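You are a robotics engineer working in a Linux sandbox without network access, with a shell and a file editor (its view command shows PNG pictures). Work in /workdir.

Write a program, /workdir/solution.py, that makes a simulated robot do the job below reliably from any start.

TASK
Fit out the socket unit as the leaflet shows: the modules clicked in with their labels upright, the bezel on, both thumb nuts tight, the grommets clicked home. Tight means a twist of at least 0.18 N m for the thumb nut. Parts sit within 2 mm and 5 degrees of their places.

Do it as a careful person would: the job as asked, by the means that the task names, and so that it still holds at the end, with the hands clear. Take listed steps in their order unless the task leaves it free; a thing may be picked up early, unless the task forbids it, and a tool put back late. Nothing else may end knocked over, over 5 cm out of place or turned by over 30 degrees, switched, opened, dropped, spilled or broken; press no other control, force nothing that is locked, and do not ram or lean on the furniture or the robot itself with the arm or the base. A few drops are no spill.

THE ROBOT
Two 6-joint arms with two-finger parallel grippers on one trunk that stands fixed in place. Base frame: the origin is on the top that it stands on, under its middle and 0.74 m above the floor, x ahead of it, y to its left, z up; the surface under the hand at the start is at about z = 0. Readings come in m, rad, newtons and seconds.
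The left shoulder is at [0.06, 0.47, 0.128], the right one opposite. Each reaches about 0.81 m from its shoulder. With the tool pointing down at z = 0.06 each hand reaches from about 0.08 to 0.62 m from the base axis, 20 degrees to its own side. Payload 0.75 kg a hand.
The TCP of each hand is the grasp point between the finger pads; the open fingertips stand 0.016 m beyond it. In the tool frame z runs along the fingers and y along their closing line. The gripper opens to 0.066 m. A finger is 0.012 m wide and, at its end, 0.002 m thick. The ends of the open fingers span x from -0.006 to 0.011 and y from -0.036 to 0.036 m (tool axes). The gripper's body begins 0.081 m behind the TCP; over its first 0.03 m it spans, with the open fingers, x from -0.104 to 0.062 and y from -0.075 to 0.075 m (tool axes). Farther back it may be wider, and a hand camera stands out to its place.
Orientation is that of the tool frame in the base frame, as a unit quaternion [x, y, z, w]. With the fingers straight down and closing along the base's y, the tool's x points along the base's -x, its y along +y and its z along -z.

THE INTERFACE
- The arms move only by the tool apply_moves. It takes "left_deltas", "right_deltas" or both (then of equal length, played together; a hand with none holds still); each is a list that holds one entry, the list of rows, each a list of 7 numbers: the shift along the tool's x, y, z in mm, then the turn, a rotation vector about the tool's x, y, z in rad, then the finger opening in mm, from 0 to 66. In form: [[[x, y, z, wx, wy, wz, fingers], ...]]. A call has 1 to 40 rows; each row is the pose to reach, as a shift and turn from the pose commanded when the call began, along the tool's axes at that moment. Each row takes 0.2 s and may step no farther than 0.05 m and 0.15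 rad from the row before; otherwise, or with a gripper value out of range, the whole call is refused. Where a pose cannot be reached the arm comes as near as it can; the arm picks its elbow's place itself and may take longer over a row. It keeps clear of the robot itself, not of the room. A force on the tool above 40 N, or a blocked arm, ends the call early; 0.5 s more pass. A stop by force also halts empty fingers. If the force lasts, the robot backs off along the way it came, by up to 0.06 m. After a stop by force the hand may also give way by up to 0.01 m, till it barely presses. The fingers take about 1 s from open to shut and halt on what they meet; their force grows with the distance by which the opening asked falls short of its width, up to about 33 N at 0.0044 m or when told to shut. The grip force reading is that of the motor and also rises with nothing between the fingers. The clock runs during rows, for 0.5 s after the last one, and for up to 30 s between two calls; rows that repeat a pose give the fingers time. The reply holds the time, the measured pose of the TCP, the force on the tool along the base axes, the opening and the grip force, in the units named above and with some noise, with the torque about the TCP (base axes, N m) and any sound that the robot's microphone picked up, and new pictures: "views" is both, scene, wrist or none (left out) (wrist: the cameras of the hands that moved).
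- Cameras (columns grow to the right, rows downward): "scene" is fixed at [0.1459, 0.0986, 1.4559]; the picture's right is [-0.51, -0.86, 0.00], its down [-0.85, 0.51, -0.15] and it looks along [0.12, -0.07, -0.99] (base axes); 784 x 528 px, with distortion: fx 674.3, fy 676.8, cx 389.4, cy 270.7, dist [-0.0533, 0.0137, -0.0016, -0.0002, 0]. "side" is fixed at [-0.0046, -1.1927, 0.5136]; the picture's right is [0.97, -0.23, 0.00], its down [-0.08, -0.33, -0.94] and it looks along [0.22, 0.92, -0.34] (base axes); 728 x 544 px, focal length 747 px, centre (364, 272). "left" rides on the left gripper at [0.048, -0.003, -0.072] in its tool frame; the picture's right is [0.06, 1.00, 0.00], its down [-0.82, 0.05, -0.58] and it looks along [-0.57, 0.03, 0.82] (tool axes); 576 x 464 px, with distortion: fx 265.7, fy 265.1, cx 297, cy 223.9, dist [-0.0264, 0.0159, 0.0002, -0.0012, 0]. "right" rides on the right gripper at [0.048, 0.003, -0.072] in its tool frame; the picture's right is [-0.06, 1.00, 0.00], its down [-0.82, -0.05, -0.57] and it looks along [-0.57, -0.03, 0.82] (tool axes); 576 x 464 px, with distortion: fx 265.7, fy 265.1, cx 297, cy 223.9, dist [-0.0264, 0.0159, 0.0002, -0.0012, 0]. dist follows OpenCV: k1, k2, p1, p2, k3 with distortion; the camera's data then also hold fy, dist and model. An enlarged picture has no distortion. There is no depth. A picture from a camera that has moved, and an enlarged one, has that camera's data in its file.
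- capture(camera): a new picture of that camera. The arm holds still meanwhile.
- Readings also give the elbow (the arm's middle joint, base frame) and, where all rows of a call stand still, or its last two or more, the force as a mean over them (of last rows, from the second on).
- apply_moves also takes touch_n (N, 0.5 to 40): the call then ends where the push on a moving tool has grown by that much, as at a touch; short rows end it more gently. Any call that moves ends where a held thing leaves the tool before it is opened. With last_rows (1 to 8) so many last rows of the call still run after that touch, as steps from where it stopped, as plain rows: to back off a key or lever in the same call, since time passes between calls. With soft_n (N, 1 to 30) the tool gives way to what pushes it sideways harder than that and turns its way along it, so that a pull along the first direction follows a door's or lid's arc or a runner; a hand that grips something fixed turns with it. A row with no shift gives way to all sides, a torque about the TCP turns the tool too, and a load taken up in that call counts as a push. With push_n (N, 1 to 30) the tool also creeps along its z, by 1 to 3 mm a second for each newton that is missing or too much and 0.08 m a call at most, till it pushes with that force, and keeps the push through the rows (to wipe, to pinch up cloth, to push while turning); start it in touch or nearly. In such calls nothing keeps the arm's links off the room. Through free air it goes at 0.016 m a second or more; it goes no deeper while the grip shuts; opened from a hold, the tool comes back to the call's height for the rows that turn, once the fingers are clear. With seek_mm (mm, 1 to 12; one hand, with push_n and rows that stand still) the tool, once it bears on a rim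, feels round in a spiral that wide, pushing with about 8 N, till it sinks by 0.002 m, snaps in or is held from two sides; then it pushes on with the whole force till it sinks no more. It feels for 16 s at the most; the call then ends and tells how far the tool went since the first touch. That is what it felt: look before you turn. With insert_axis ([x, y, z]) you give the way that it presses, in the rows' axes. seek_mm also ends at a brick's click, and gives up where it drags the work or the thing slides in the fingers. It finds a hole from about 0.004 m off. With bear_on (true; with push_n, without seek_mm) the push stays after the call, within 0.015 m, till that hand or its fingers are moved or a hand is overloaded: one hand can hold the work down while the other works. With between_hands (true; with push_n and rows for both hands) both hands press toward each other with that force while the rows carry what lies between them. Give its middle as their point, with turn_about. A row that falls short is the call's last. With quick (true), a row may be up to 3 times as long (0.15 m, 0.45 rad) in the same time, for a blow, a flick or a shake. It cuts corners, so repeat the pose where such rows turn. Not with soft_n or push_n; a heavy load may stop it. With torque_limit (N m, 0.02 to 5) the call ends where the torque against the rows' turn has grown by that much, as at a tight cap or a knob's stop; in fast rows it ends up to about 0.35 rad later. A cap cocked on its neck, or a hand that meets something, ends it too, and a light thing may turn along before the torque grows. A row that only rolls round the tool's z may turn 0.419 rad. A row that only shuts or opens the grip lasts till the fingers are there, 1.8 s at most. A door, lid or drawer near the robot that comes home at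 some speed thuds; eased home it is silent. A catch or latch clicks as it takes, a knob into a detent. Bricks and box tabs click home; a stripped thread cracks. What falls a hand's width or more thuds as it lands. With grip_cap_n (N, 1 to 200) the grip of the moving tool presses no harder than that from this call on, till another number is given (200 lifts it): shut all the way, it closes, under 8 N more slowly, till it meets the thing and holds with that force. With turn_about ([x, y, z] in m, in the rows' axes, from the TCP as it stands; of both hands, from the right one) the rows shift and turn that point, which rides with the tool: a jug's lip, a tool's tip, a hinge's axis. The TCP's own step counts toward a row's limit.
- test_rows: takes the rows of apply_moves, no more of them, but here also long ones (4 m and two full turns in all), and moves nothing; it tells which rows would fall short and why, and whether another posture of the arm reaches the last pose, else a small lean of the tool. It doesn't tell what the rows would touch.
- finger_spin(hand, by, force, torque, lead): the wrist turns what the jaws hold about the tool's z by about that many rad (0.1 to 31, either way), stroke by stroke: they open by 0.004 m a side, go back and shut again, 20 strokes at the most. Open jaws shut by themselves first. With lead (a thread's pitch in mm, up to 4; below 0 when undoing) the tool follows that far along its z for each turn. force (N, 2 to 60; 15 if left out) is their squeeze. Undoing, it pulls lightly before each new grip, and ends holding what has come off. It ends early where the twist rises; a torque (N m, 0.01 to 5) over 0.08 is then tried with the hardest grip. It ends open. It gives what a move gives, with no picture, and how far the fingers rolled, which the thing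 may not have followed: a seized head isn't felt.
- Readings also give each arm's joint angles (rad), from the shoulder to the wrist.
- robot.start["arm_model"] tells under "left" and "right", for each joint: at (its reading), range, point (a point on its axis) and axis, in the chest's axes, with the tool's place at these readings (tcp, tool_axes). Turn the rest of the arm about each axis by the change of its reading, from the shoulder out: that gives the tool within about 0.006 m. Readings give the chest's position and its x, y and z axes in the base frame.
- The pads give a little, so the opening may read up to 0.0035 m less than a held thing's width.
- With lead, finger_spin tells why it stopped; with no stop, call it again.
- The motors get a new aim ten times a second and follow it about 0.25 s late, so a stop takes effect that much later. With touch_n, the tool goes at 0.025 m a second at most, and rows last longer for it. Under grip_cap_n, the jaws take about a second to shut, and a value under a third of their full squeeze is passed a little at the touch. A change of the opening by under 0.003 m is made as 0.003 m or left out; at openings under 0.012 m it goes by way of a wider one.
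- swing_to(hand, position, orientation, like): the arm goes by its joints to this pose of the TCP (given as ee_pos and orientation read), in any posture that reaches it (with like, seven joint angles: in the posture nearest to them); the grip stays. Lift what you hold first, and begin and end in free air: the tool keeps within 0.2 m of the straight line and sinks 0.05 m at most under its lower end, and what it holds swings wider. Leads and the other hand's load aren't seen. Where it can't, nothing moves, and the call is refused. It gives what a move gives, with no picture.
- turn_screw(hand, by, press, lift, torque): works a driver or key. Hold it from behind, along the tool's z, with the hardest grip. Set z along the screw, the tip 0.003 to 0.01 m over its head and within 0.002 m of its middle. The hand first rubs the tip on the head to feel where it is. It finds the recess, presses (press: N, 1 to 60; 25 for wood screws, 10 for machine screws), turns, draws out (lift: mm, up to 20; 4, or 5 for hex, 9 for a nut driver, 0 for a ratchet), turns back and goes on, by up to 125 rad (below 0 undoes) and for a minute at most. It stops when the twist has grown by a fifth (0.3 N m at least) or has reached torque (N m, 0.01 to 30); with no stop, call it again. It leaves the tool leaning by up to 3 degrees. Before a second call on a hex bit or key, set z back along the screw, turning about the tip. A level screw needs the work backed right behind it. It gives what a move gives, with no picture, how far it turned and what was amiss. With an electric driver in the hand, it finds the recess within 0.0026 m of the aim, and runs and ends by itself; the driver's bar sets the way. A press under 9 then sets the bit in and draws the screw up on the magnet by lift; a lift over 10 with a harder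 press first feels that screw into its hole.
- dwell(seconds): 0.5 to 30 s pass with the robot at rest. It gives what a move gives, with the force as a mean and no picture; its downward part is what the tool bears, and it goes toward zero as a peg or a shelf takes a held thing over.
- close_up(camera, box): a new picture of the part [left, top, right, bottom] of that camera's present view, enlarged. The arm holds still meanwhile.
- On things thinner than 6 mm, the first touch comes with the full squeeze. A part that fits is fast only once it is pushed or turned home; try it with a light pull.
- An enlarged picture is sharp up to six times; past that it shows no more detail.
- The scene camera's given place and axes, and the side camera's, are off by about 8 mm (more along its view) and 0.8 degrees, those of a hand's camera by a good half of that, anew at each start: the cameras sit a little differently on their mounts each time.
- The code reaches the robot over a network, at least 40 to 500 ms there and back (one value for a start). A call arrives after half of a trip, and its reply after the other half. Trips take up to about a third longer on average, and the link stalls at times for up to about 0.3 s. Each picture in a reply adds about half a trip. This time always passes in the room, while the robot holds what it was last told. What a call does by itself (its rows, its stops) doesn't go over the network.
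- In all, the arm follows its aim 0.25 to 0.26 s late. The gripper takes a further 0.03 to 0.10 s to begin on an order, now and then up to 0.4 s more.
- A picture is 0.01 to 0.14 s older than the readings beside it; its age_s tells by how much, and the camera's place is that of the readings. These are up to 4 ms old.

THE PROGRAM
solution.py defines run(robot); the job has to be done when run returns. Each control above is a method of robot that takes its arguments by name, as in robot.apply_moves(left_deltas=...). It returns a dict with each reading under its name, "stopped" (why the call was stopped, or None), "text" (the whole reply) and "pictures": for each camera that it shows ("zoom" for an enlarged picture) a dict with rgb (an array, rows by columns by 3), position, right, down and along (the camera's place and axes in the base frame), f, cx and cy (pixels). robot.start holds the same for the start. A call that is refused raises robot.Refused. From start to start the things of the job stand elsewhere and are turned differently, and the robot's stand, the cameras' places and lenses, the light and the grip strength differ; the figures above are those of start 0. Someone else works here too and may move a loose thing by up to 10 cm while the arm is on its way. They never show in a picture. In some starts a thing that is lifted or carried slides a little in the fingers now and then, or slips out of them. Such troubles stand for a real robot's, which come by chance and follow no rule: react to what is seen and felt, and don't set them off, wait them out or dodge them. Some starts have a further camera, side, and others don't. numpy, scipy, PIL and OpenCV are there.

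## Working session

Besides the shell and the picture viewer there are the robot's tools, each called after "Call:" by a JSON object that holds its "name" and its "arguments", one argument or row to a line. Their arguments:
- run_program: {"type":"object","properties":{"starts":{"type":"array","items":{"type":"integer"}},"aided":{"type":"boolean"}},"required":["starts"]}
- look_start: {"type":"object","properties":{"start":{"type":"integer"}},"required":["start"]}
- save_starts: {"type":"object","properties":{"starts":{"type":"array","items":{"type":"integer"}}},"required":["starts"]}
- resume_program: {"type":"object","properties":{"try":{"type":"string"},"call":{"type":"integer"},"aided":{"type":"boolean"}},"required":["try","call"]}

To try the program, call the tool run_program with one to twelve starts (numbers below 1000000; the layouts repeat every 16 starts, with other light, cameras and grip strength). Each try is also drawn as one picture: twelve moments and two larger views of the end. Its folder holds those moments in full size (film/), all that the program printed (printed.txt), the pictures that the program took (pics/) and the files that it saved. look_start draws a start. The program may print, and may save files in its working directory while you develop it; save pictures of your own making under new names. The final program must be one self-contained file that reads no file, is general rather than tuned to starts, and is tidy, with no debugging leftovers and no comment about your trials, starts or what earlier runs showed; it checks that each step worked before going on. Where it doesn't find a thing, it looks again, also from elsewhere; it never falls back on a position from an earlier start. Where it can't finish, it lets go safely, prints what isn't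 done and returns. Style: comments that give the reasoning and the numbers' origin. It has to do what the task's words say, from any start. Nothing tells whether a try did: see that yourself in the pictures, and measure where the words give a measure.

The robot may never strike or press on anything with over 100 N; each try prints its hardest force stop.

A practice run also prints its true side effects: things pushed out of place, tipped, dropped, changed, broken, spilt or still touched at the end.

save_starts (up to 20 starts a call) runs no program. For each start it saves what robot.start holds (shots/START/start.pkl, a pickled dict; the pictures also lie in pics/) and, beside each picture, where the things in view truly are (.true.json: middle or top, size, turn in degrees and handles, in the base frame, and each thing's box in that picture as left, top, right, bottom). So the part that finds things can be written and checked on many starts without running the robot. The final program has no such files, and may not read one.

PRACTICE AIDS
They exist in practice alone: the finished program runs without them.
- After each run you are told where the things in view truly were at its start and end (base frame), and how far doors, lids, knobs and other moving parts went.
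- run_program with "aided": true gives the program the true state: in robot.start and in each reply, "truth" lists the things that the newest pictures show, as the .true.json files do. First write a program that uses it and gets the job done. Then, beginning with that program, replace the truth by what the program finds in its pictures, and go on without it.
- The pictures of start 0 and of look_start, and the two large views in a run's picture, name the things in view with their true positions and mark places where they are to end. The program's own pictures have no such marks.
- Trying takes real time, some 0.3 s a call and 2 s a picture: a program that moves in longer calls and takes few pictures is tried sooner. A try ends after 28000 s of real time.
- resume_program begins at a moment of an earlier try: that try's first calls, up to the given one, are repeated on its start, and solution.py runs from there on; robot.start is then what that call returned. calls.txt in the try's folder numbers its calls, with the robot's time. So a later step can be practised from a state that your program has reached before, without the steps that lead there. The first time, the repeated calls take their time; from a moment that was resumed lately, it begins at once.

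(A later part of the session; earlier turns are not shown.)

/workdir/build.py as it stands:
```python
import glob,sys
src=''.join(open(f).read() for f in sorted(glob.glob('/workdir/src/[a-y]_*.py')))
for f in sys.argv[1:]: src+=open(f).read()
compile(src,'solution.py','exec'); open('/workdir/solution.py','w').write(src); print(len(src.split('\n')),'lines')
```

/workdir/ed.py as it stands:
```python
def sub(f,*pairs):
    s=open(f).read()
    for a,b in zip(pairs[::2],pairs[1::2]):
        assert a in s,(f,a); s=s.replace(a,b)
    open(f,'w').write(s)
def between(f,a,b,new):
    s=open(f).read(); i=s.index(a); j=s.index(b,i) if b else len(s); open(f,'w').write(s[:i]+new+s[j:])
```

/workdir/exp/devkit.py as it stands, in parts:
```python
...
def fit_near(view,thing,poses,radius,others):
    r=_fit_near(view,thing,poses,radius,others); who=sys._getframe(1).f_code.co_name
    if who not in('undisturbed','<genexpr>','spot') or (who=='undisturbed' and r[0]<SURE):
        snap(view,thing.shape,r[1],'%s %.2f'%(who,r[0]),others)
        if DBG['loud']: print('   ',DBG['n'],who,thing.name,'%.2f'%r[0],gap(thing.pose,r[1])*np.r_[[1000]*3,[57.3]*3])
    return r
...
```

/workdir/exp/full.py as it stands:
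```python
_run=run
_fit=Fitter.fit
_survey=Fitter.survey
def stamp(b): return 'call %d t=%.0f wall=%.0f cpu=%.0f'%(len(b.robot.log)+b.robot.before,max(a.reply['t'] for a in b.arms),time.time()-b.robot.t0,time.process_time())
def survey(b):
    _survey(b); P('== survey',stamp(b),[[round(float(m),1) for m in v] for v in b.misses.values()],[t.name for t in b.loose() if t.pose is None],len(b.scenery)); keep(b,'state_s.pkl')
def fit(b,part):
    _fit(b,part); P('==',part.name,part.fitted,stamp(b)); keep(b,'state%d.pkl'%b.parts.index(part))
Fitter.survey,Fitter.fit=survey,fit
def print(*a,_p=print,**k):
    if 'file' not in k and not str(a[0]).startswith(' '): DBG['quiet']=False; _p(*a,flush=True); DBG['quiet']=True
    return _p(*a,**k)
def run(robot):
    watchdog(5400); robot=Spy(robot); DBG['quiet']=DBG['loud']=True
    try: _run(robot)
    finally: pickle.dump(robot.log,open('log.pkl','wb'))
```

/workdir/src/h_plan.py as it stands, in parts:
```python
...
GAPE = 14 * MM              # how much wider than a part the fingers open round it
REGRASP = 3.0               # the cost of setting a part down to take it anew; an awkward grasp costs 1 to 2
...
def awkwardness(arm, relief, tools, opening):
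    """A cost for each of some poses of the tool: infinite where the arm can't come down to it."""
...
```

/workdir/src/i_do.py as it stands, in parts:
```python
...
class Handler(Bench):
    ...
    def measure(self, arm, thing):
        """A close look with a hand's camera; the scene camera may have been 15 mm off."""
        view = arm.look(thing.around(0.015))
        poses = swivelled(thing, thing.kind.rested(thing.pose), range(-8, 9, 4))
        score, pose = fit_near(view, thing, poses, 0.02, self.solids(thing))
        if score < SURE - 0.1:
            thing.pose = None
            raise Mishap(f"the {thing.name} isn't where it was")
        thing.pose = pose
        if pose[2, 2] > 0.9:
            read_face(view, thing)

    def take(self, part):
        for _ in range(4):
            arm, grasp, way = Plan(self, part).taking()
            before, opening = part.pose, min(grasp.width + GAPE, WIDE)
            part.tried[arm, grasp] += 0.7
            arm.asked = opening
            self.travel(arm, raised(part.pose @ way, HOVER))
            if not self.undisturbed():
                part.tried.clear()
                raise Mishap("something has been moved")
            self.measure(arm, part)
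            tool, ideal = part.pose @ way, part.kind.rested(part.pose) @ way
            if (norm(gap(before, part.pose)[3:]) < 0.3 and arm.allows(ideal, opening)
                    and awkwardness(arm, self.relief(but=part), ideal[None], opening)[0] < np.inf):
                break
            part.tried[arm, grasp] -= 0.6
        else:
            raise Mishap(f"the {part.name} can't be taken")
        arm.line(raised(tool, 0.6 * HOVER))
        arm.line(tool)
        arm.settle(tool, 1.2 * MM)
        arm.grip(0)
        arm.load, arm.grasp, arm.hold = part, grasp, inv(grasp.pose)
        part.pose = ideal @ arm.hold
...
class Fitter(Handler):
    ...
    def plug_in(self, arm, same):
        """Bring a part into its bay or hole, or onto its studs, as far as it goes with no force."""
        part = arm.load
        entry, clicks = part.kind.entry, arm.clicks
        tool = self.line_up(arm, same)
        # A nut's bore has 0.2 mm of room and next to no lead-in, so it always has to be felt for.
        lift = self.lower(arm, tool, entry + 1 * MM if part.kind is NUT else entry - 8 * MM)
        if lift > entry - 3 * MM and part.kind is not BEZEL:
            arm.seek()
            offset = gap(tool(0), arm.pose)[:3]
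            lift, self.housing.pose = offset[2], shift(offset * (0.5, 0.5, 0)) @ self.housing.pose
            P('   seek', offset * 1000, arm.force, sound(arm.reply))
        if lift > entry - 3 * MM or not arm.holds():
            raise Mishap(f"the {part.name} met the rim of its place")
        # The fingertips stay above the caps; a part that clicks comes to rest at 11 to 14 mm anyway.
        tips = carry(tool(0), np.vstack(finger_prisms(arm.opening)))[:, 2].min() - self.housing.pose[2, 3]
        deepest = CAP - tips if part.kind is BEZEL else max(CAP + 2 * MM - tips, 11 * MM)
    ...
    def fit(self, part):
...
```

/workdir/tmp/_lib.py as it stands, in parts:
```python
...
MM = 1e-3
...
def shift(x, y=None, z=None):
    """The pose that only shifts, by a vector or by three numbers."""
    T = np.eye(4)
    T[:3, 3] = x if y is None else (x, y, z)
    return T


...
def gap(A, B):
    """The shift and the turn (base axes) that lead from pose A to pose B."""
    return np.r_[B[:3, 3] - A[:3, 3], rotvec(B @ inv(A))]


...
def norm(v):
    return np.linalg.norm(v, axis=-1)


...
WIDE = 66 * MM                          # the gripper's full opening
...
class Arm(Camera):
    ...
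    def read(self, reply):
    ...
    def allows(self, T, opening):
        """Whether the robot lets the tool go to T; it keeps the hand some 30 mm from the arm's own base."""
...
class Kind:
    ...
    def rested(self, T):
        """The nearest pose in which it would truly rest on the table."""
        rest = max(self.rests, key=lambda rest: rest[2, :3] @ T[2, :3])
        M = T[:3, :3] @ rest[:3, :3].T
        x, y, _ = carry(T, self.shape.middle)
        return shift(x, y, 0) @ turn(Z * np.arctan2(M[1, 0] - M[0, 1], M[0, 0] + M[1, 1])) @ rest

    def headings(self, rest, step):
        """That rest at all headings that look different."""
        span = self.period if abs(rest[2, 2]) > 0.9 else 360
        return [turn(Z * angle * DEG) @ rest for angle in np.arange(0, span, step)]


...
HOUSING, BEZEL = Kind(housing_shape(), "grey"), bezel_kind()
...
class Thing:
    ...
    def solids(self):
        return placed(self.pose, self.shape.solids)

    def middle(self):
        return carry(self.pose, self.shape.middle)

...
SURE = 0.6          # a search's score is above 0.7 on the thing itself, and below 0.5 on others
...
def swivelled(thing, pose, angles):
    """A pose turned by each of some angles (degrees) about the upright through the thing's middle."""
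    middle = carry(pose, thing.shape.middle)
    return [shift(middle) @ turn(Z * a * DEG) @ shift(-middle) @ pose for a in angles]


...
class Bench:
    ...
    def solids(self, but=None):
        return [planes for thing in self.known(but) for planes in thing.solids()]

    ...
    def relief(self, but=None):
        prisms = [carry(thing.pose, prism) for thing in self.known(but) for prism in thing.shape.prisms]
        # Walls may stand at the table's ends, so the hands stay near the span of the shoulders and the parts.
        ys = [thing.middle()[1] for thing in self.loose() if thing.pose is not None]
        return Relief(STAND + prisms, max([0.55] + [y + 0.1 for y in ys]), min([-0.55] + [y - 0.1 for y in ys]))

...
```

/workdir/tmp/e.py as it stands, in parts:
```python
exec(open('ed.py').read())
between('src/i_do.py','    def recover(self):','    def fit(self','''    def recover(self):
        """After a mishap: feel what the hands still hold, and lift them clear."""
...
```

```bash
cd /workdir; python - <<'E'
exec(open('ed.py').read())
f='src/i_do.py'
sub(f,"        if lift > entry - 3 * MM and part.kind is not BEZEL:\n","        if lift > entry - 3 * MM:\n")
between(f,"        poses = swivelled(thing, thing.kind.rested(thing.pose)","        if score < SURE - 0.1:",'''        kind, others, rested = thing.kind, self.solids(thing), thing.kind.rested(thing.pose)
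        score, pose = fit_near(view, thing, swivelled(thing, rested, range(-8, 9, 4)), 0.02, others)
        # From afar, one way of lying can be taken for another.
        poses = [shift(*thing.middle()[:2], 0) @ T for rest in kind.rests if rest[2, :3] @ rested[2, :3] < 0.99
                 for T in kind.headings(rest, 10)]
        if score < 0.8 and poses:
            score, pose = max((score + 0.05, pose), fit_near(view, thing, poses, 0.02, others), key=lambda fit: fit[0])
''')
sub(f,'''        if score < SURE - 0.1:
            thing.pose = None''','''        if score < SURE - 0.05:
            thing.pose = None''',
'''            before, opening = part.pose, min(grasp.width + GAPE, WIDE)
''','''            before, opening = part.kind.rested(part.pose), min(grasp.width + GAPE, WIDE)
''','''            if (norm(gap(before, part.pose)[3:]) < 0.3 and arm.allows(ideal, opening)
                    and awkwardness(arm, self.relief(but=part), ideal[None], opening)[0] < np.inf):
                break
''','''            planned, now = awkwardness(arm, self.relief(but=part), np.array([before @ way, ideal]), opening)
            if norm(gap(before, part.pose)[3:]) < 0.2 and now < planned + REGRASP and arm.allows(ideal, opening):
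                break
''')
E
python build.py exp/devkit.py exp/full.py
```

```text
2069 lines
```

Call:
{"name": "run_program", "arguments": {
  "starts": [62,63,64,65,66,67,68,74]
}}

```text
start 62: the program ran to its end; ended at 1672 s after 1102 calls; force stops 5, the hardest at 52 N; side effects: unit lan a is still touched; picture: runs/035_start62/film.png
truly, at the start (base frame, m): socket unit housing middle [0.129, 0.07, 0.033], turned -90.0 degrees; bezel middle [0.336, -0.047, 0.019], turned -92.0 degrees; mains socket module middle [0.52, 0.244, 0.02], turned -46.0 degrees; mains socket module middle [0.255, 0.374, 0.02], turned 8.0 degrees; switch module middle [0.364, 0.201, 0.02], turned -3.0 degrees; charging module middle [0.131, -0.199, 0.011], turned -126.0 degrees; laptop module middle [0.452, -0.187, 0.011], turned -170.0 degrees; video module middle [0.435, 0.225, 0.011], turned -162.0 degrees; network module middle [0.35, -0.241, 0.011], turned 132.0 degrees; network module middle [0.235, -0.228, 0.011], turned 13.0 degrees; audio module middle [0.307, -0.328, 0.011], turned -43.0 degrees; thumb nut middle [0.138, -0.335, 0.007], turned -106.0 degrees; cable grommet middle [0.253, 0.153, 0.014], turned -54.0 degrees; thumb nut middle [0.092, -0.105, 0.007], turned -128.0 degrees; cable grommet middle [0.251, 0.226, 0.014], turned -101.0 degrees; bezel rest middle [0.336, -0.047, 0.007], turned -92.0 degrees
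truly, at the end (base frame, m): socket unit housing middle [0.129, 0.074, 0.033], turned -91.0 degrees; bezel middle [0.336, -0.047, 0.019], turned -92.0 degrees; mains socket module middle [0.153, 0.119, 0.035], turned -91.0 degrees; mains socket module middle [0.153, 0.073, 0.035], turned -91.0 degrees; switch module middle [0.152, 0.027, 0.035], turned -91.0 degrees; charging module middle [0.107, 0.132, 0.035], turned -91.0 degrees; laptop module middle [0.106, 0.109, 0.035], turned -91.0 degrees; video module middle [0.105, 0.056, 0.054], turned -91.0 degrees; network module middle [0.217, 0.452, 0.291], turned -1.0 degrees; network module middle [0.235, -0.228, 0.011], turned 13.0 degrees; audio module middle [0.307, -0.328, 0.011], turned -43.0 degrees; thumb nut middle [0.138, -0.335, 0.007], turned -106.0 degrees; cable grommet middle [0.253, 0.153, 0.014], turned -54.0 degrees; thumb nut middle [0.092, -0.105, 0.007], turned -128.0 degrees; cable grommet middle [0.251, 0.226, 0.014], turned -101.0 degrees
Trying anew: the charging module isn't where it was.
Trying anew: the charging module isn't where it was.
Trying anew: the charging module isn't where it was.
Trying anew: the charging module isn't where it was.
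Trying anew: the fingers missed the laptop module.
Trying anew: the video module met the rim of its place.
Trying anew: the left arm was stopped: stopped in row 1 (left hand): the force on the tool passed its limit at 43 N (the readings are from after the stop); the commanded pose is now the measured one.
Trying anew: the right arm fell short of its goal.
Trying anew: the blue network module met the rim of its place.
Trying anew: the right arm's joints don't allow that move.
Trying anew: the blue network module met the rim of its place.
Trying anew: the right arm fell short of its goal.
Trying anew: the right arm was stopped: stopped in row 6 (right hand): the force on the tool passed its limit at 40 N (the readings are from after the stop); the commanded pose is now the measured one.
Trying anew: the left arm fell short of its goal.
Not done: blue network module, yellow network module, audio module, bezel, first thumb nut, second thumb nut, first grommet, second grommet.

start 63: the program ran to its end; ended at 2172 s after 1303 calls; force stops 0; side effects: none; picture: runs/035_start63/film.png
truly, at the start (base frame, m): socket unit housing middle [0.175, 0.0, 0.033], turned -90.0 degrees; bezel middle [0.343, 0.025, 0.019], turned -98.0 degrees; mains socket module middle [0.038, 0.175, 0.02], turned 151.0 degrees; mains socket module middle [0.219, 0.311, 0.02], turned 94.0 degrees; switch module middle [0.382, 0.273, 0.02], turned 157.0 degrees; charging module middle [0.314, -0.268, 0.011], turned 22.0 degrees; laptop module middle [0.38, -0.191, 0.011], turned 157.0 degrees; video module middle [0.286, 0.297, 0.011], turned -161.0 degrees; network module middle [0.076, -0.337, 0.011], turned -69.0 degrees; network module middle [0.231, -0.352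, 0.011], turned 138.0 degrees; audio module middle [0.144, -0.243, 0.011], turned -100.0 degrees; thumb nut middle [0.078, -0.104, 0.007], turned -76.0 degrees; cable grommet middle [0.213, 0.223, 0.014], turned -112.0 degrees; thumb nut middle [0.41, -0.273, 0.007], turned -17.0 degrees; cable grommet middle [0.424, 0.373, 0.014], turned 114.0 degrees; bezel rest middle [0.343, 0.025, 0.007], turned -98.0 degrees
truly, at the end (base frame, m): socket unit housing middle [0.175, 0.0, 0.033], turned -90.0 degrees; bezel middle [0.174, 0.0, 0.05], turned -90.0 degrees; mains socket module middle [0.198, 0.046, 0.035], turned 90.0 degrees; mains socket module middle [0.198, 0.0, 0.035], turned 90.0 degrees; switch module middle [0.198, -0.046, 0.035], turned -90.0 degrees; charging module middle [0.151, 0.057, 0.035], turned -90.0 degrees; laptop module middle [0.151, 0.034, 0.035], turned -90.0 degrees; video module middle [0.151, 0.011, 0.035], turned -90.0 degrees; network module middle [0.151, -0.012, 0.035], turned -90.0 degrees; network module middle [0.151, -0.035, 0.035], turned -90.0 degrees; audio module middle [0.151, -0.058, 0.035], turned -90.0 degrees; thumb nut middle [0.144, -0.1, 0.061], turned -174.0 degrees; cable grommet middle [0.201, -0.1, 0.049], turned -118.0 degrees; thumb nut middle [0.144, 0.1, 0.061], turned -95.0 degrees; cable grommet middle [0.201, 0.1, 0.049], turned 58.0 degrees
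Trying anew: the video module isn't where it was.
Trying anew: the video module isn't where it was.
Trying anew: the video module isn't where it was.
Trying anew: the video module isn't where it was.
Trying anew: the video module isn't where it was.
Trying anew: the video module isn't where it was.
Trying anew: the left arm fell short of its goal.
The socket unit is fitted out.

start 64: the program ran to its end; ended at 1763 s after 1051 calls; force stops 0; side effects: none; picture: runs/035_start64/film.png
truly, at the start (base frame, m): socket unit housing middle [0.206, -0.048, 0.033], turned 140.0 degrees; bezel middle [0.458, 0.002, 0.019], turned -80.0 degrees; mains socket module middle [0.275, 0.257, 0.02], turned -133.0 degrees; mains socket module middle [0.38, 0.399, 0.02], turned -104.0 degrees; switch module middle [0.354, 0.245, 0.02], turned 59.0 degrees; charging module middle [0.387, -0.336, 0.011], turned -89.0 degrees; laptop module middle [0.476, -0.189, 0.011], turned 85.0 degrees; video module middle [0.458, 0.206, 0.011], turned -99.0 degrees; network module middle [0.241, -0.355, 0.011], turned 166.0 degrees; network module middle [0.248, -0.265, 0.011], turned -1.0 degrees; audio module middle [0.463, -0.319, 0.011], turned -67.0 degrees; thumb nut middle [0.127, -0.274, 0.007], turned 79.0 degrees; cable grommet middle [0.527, 0.295, 0.014], turned -19.0 degrees; thumb nut middle [0.42, -0.388, 0.007], turned 173.0 degrees; cable grommet middle [0.294, 0.121, 0.014], turned 79.0 degrees; bezel rest middle [0.458, 0.002, 0.007], turned -80.0 degrees
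truly, at the end (base frame, m): socket unit housing middle [0.206, -0.049, 0.033], turned 140.0 degrees; bezel middle [0.207, -0.048, 0.05], turned 140.0 degrees; mains socket module middle [0.227, -0.096, 0.035], turned 140.0 degrees; mains socket module middle [0.191, -0.067, 0.035], turned 140.0 degrees; switch module middle [0.156, -0.037, 0.035], turned 140.0 degrees; charging module middle [0.265, -0.067, 0.035], turned 140.0 degrees; laptop module middle [0.248, -0.053, 0.035], turned 140.0 degrees; video module middle [0.23, -0.038, 0.035], turned 140.0 degrees; network module middle [0.212, -0.023, 0.035], turned 140.0 degrees; network module middle [0.195, -0.008, 0.035], turned 140.0 degrees; audio module middle [0.177, 0.006, 0.035], turned 140.0 degrees; thumb nut middle [0.149, 0.039, 0.061], turned 28.0 degrees; cable grommet middle [0.266, -0.132, 0.049], turned -107.0 degrees; thumb nut middle [0.303, -0.089, 0.061], turned -159.0 degrees; cable grommet middle [0.113, -0.005, 0.049], turned 64.0 degrees
Trying anew: something has been moved.
The socket unit is fitted out.

start 65: the program ran to its end; ended at 1947 s after 1113 calls; force stops 1, the hardest at 40 N; side effects: none; picture: runs/035_start65/film.png
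truly, at the start (base frame, m): socket unit housing middle [0.235, -0.08, 0.033], turned -88.0 degrees; bezel middle [0.46, -0.16, 0.019], turned -79.0 degrees; mains socket module middle [0.368, 0.058, 0.02], turned 4.0 degrees; mains socket module middle [0.225, 0.126, 0.02], turned 81.0 degrees; switch module middle [0.34, 0.282, 0.02], turned -88.0 degrees; charging module middle [0.366, -0.526, 0.011], turned -54.0 degrees; laptop module middle [0.213, -0.351, 0.011], turned -91.0 degrees; video module middle [0.431, 0.142, 0.011], turned -37.0 degrees; network module middle [0.285, -0.279, 0.011], turned 37.0 degrees; network module middle [0.47, -0.47, 0.011], turned 169.0 degrees; audio module middle [0.098, -0.239, 0.011], turned 37.0 degrees; thumb nut middle [0.421, -0.351, 0.007], turned -179.0 degrees; cable grommet middle [0.454, 0.052, 0.014], turned 45.0 degrees; thumb nut middle [0.404, -0.449, 0.007], turned 90.0 degrees; cable grommet middle [0.541, 0.091, 0.014], turned 140.0 degrees; bezel rest middle [0.46, -0.16, 0.007], turned -79.0 degrees
truly, at the end (base frame, m): socket unit housing middle [0.235, -0.08, 0.033], turned -88.0 degrees; bezel middle [0.234, -0.08, 0.05], turned -88.0 degrees; mains socket module middle [0.258, -0.079, 0.035], turned -88.0 degrees; mains socket module middle [0.257, -0.033, 0.035], turned 92.0 degrees; switch module middle [0.26, -0.125, 0.035], turned -88.0 degrees; charging module middle [0.21, -0.023, 0.035], turned -88.0 degrees; laptop module middle [0.21, -0.046, 0.035], turned -88.0 degrees; video module middle [0.211, -0.069, 0.035], turned -88.0 degrees; network module middle [0.212, -0.092, 0.035], turned -88.0 degrees; network module middle [0.212, -0.115, 0.035], turned -88.0 degrees; audio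 module middle [0.213, -0.138, 0.035], turned -88.0 degrees; thumb nut middle [0.201, 0.019, 0.061], turned 168.0 degrees; cable grommet middle [0.258, 0.021, 0.049], turned 42.0 degrees; thumb nut middle [0.207, -0.18, 0.061], turned 124.0 degrees; cable grommet middle [0.264, -0.179, 0.049], turned 63.0 degrees
Trying anew: the right arm has no clear way.
The socket unit is fitted out.

start 66: the program ran to its end; ended at 1833 s after 1104 calls; force stops 0; side effects: none; picture: runs/035_start66/film.png
truly, at the start (base frame, m): socket unit housing middle [0.164, 0.053, 0.033], turned 76.0 degrees; bezel middle [0.424, 0.091, 0.019], turned -93.0 degrees; mains socket module middle [0.47, 0.398, 0.02], turned -162.0 degrees; mains socket module middle [0.115, 0.269, 0.02], turned -70.0 degrees; switch module middle [0.343, 0.307, 0.02], turned -9.0 degrees; charging module middle [0.368, -0.133, 0.011], turned 59.0 degrees; laptop module middle [0.283, -0.128, 0.011], turned -156.0 degrees; video module middle [0.323, 0.383, 0.011], turned 155.0 degrees; network module middle [0.368, -0.232, 0.011], turned 144.0 degrees; network module middle [0.091, -0.287, 0.011], turned -86.0 degrees; audio module middle [0.089, -0.13, 0.011], turned 22.0 degrees; thumb nut middle [0.281, -0.266, 0.007], turned 41.0 degrees; cable grommet middle [0.493, 0.284, 0.014], turned -70.0 degrees; thumb nut middle [0.337, -0.336, 0.007], turned -133.0 degrees; cable grommet middle [0.273, 0.3, 0.014], turned -32.0 degrees; bezel rest middle [0.424, 0.091, 0.007], turned -93.0 degrees
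truly, at the end (base frame, m): socket unit housing middle [0.164, 0.053, 0.033], turned 75.0 degrees; bezel middle [0.164, 0.053, 0.05], turned 75.0 degrees; mains socket module middle [0.141, 0.059, 0.035], turned 75.0 degrees; mains socket module middle [0.129, 0.015, 0.035], turned -104.0 degrees; switch module middle [0.152, 0.104, 0.035], turned 75.0 degrees; charging module middle [0.172, -0.008, 0.035], turned 76.0 degrees; laptop module middle [0.178, 0.014, 0.035], turned 76.0 degrees; video module middle [0.184, 0.036, 0.035], turned 76.0 degrees; network module middle [0.189, 0.059, 0.035], turned 75.0 degrees; network module middle [0.195, 0.081, 0.035], turned 76.0 degrees; audio module middle [0.201, 0.103, 0.035], turned 76.0 degrees; thumb nut middle [0.219, 0.142, 0.061], turned 22.0 degrees; cable grommet middle [0.113, -0.037, 0.049], turned -179.0 degrees; thumb nut middle [0.169, -0.051, 0.061], turned -138.0 degrees; cable grommet middle [0.164, 0.157, 0.049], turned -68.0 degrees
Trying anew: the first thumb nut met the rim of its place.
The socket unit is fitted out.

start 67: the program ran to its end; ended at 1940 s after 1130 calls; force stops 0; side effects: none; picture: runs/035_start67/film.png
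truly, at the start (base frame, m): socket unit housing middle [0.176, -0.068, 0.033], turned -88.0 degrees; bezel middle [0.443, 0.035, 0.019], turned -82.0 degrees; mains socket module middle [0.377, 0.246, 0.02], turned 48.0 degrees; mains socket module middle [0.133, 0.144, 0.02], turned 52.0 degrees; switch module middle [0.203, 0.386, 0.02], turned -108.0 degrees; charging module middle [0.472, -0.408, 0.011], turned -67.0 degrees; laptop module middle [0.402, -0.168, 0.011], turned 78.0 degrees; video module middle [0.136, 0.256, 0.011], turned 6.0 degrees; network module middle [0.486, -0.242, 0.011], turned 99.0 degrees; network module middle [0.374, -0.31, 0.011], turned 103.0 degrees; audio module middle [0.273, -0.366, 0.011], turned -167.0 degrees; thumb nut middle [0.328, -0.148, 0.007], turned -82.0 degrees; cable grommet middle [0.295, 0.135, 0.014], turned 7.0 degrees; thumb nut middle [0.337, -0.222, 0.007], turned -56.0 degrees; cable grommet middle [0.511, 0.336, 0.014], turned -96.0 degrees; bezel rest middle [0.443, 0.035, 0.007], turned -82.0 degrees
truly, at the end (base frame, m): socket unit housing middle [0.176, -0.069, 0.033], turned -88.0 degrees; bezel middle [0.175, -0.069, 0.05], turned -88.0 degrees; mains socket module middle [0.199, -0.068, 0.035], turned 92.0 degrees; mains socket module middle [0.198, -0.022, 0.035], turned 92.0 degrees; switch module middle [0.201, -0.114, 0.035], turned -88.0 degrees; charging module middle [0.15, -0.012, 0.035], turned -88.0 degrees; laptop module middle [0.151, -0.035, 0.035], turned -88.0 degrees; video module middle [0.152, -0.058, 0.035], turned -88.0 degrees; network module middle [0.153, -0.081, 0.035], turned -88.0 degrees; network module middle [0.154, -0.104, 0.035], turned -88.0 degrees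; audio module middle [0.154, -0.127, 0.035], turned -88.0 degrees; thumb nut middle [0.148, -0.17, 0.061], turned -99.0 degrees; cable grommet middle [0.198, 0.032, 0.049], turned 12.0 degrees; thumb nut middle [0.141, 0.03, 0.061], turned -12.0 degrees; cable grommet middle [0.205, -0.168, 0.049], turned 138.0 degrees
Trying anew: the housing isn't where it was.
The socket unit is fitted out.

start 68: the program ran to its end; ended at 1884 s after 1205 calls; force stops 1, the hardest at 42 N; side effects: none; picture: runs/035_start68/film.png
truly, at the start (base frame, m): socket unit housing middle [0.128, 0.05, 0.033], turned -90.0 degrees; bezel middle [0.406, -0.023, 0.019], turned -83.0 degrees; mains socket module middle [0.056, 0.238, 0.02], turned 152.0 degrees; mains socket module middle [0.244, 0.346, 0.02], turned -175.0 degrees; switch module middle [0.474, 0.185, 0.02], turned 71.0 degrees; charging module middle [0.28, -0.159, 0.011], turned 87.0 degrees; laptop module middle [0.428, -0.401, 0.011], turned 109.0 degrees; video module middle [0.358, 0.208, 0.011], turned -2.0 degrees; network module middle [0.159, -0.325, 0.011], turned -152.0 degrees; network module middle [0.273, 0.049, 0.011], turned 90.0 degrees; audio module middle [0.318, -0.259, 0.011], turned -51.0 degrees; thumb nut middle [0.466, -0.264, 0.007], turned -158.0 degrees; cable grommet middle [0.443, 0.365, 0.014], turned -153.0 degrees; thumb nut middle [0.175, -0.131, 0.007], turned -161.0 degrees; cable grommet middle [0.366, 0.269, 0.014], turned -97.0 degrees; bezel rest middle [0.406, -0.023, 0.007], turned -83.0 degrees
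truly, at the end (base frame, m): socket unit housing middle [0.128, 0.05, 0.033], turned -90.0 degrees; bezel middle [0.128, 0.05, 0.05], turned -90.0 degrees; mains socket module middle [0.151, 0.096, 0.035], turned 90.0 degrees; mains socket module middle [0.151, 0.05, 0.035], turned 90.0 degrees; switch module middle [0.151, 0.004, 0.035], turned -90.0 degrees; charging module middle [0.105, 0.108, 0.035], turned -90.0 degrees; laptop module middle [0.104, 0.085, 0.035], turned -90.0 degrees; video module middle [0.104, 0.062, 0.035], turned -90.0 degrees; network module middle [0.104, 0.039, 0.035], turned -90.0 degrees; network module middle [0.104, 0.016, 0.035], turned -90.0 degrees; audio module middle [0.104, -0.007, 0.035], turned -90.0 degrees; thumb nut middle [0.097, -0.05, 0.061], turned -85.0 degrees; cable grommet middle [0.154, -0.05, 0.049], turned 122.0 degrees; thumb nut middle [0.097, 0.15, 0.061], turned -57.0 degrees; cable grommet middle [0.154, 0.15, 0.049], turned -136.0 degrees
Trying anew: the charging module isn't where it was.
The socket unit is fitted out.

start 74: the program ran to its end; ended at 1046 s after 531 calls; force stops 0; side effects: none; picture: runs/035_start74/film.png
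truly, at the start (base frame, m): socket unit housing middle [0.159, 0.045, 0.033], turned -105.0 degrees; bezel middle [0.374, -0.025, 0.019], turned -94.0 degrees; mains socket module middle [0.299, 0.184, 0.02], turned -177.0 degrees; mains socket module middle [0.367, 0.154, 0.02], turned -97.0 degrees; switch module middle [0.039, 0.303, 0.02], turned -149.0 degrees; charging module middle [0.251, -0.162, 0.011], turned 95.0 degrees; laptop module middle [0.229, -0.357, 0.011], turned -46.0 degrees; video module middle [0.403, 0.262, 0.011], turned -93.0 degrees; network module middle [0.066, -0.198, 0.011], turned -25.0 degrees; network module middle [0.415, -0.335, 0.011], turned -84.0 degrees; audio module middle [0.142, -0.207, 0.011], turned 176.0 degrees; thumb nut middle [0.233, -0.249, 0.007], turned -61.0 degrees; cable grommet middle [0.006, 0.164, 0.014], turned -65.0 degrees; thumb nut middle [0.325, -0.247, 0.007], turned 79.0 degrees; cable grommet middle [0.255, 0.368, 0.014], turned -127.0 degrees; bezel rest middle [0.374, -0.025, 0.007], turned -94.0 degrees
truly, at the end (base frame, m): socket unit housing middle [0.159, 0.045, 0.033], turned -105.0 degrees; bezel middle [0.374, -0.025, 0.019], turned -94.0 degrees; mains socket module middle [0.182, 0.039, 0.035], turned 75.0 degrees; mains socket module middle [0.193, 0.083, 0.035], turned -105.0 degrees; switch module middle [0.17, -0.006, 0.035], turned -105.0 degrees; charging module middle [0.151, 0.106, 0.035], turned -105.0 degrees; laptop module middle [0.145, 0.084, 0.035], turned -105.0 degrees; video module middle [0.297, 0.194, 0.02], turned -1.0 degrees; network module middle [0.066, -0.198, 0.011], turned -25.0 degrees; network module middle [0.415, -0.335, 0.011], turned -84.0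 degrees; audio module middle [0.142, -0.207, 0.011], turned 176.0 degrees; thumb nut middle [0.233, -0.249, 0.007], turned -61.0 degrees; cable grommet middle [0.006, 0.164, 0.014], turned -65.0 degrees; thumb nut middle [0.325, -0.247, 0.007], turned 79.0 degrees; cable grommet middle [0.255, 0.368, 0.014], turned -127.0 degrees
Trying anew: the video module isn't where it was.
Trying anew: the video module isn't where it was.
Trying anew: the video module isn't where it was.
Trying anew: the video module isn't where it was.
Trying anew: the video module isn't where it was.
Trying anew: the video module isn't where it was.
Trying anew: the video module isn't where it was.
Not done: video module, blue network module, yellow network module, audio module, bezel, first thumb nut, second thumb nut, first grommet, second grommet.
```

```bash
cd /workdir; ls; ls runs | tail -12; wc -l src/*
```

```text
build.py
dev.py
ed.py
exp
pics
runs
shots
solution.py
src
start0
tmp
tools_mont.py
034_start46
034_start47
034_start53
034_start61
035_start62
035_start63
035_start64
035_start65
035_start66
035_start67
035_start68
035_start74
  176 src/a_geom.py
  322 src/b_see.py
   91 src/c_kin.py
  231 src/d_arm.py
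  203 src/e_parts.py
  139 src/f_cal.py
  287 src/g_bench.py
  123 src/h_plan.py
  373 src/i_do.py
   16 src/j_run.py
 1961 total
```

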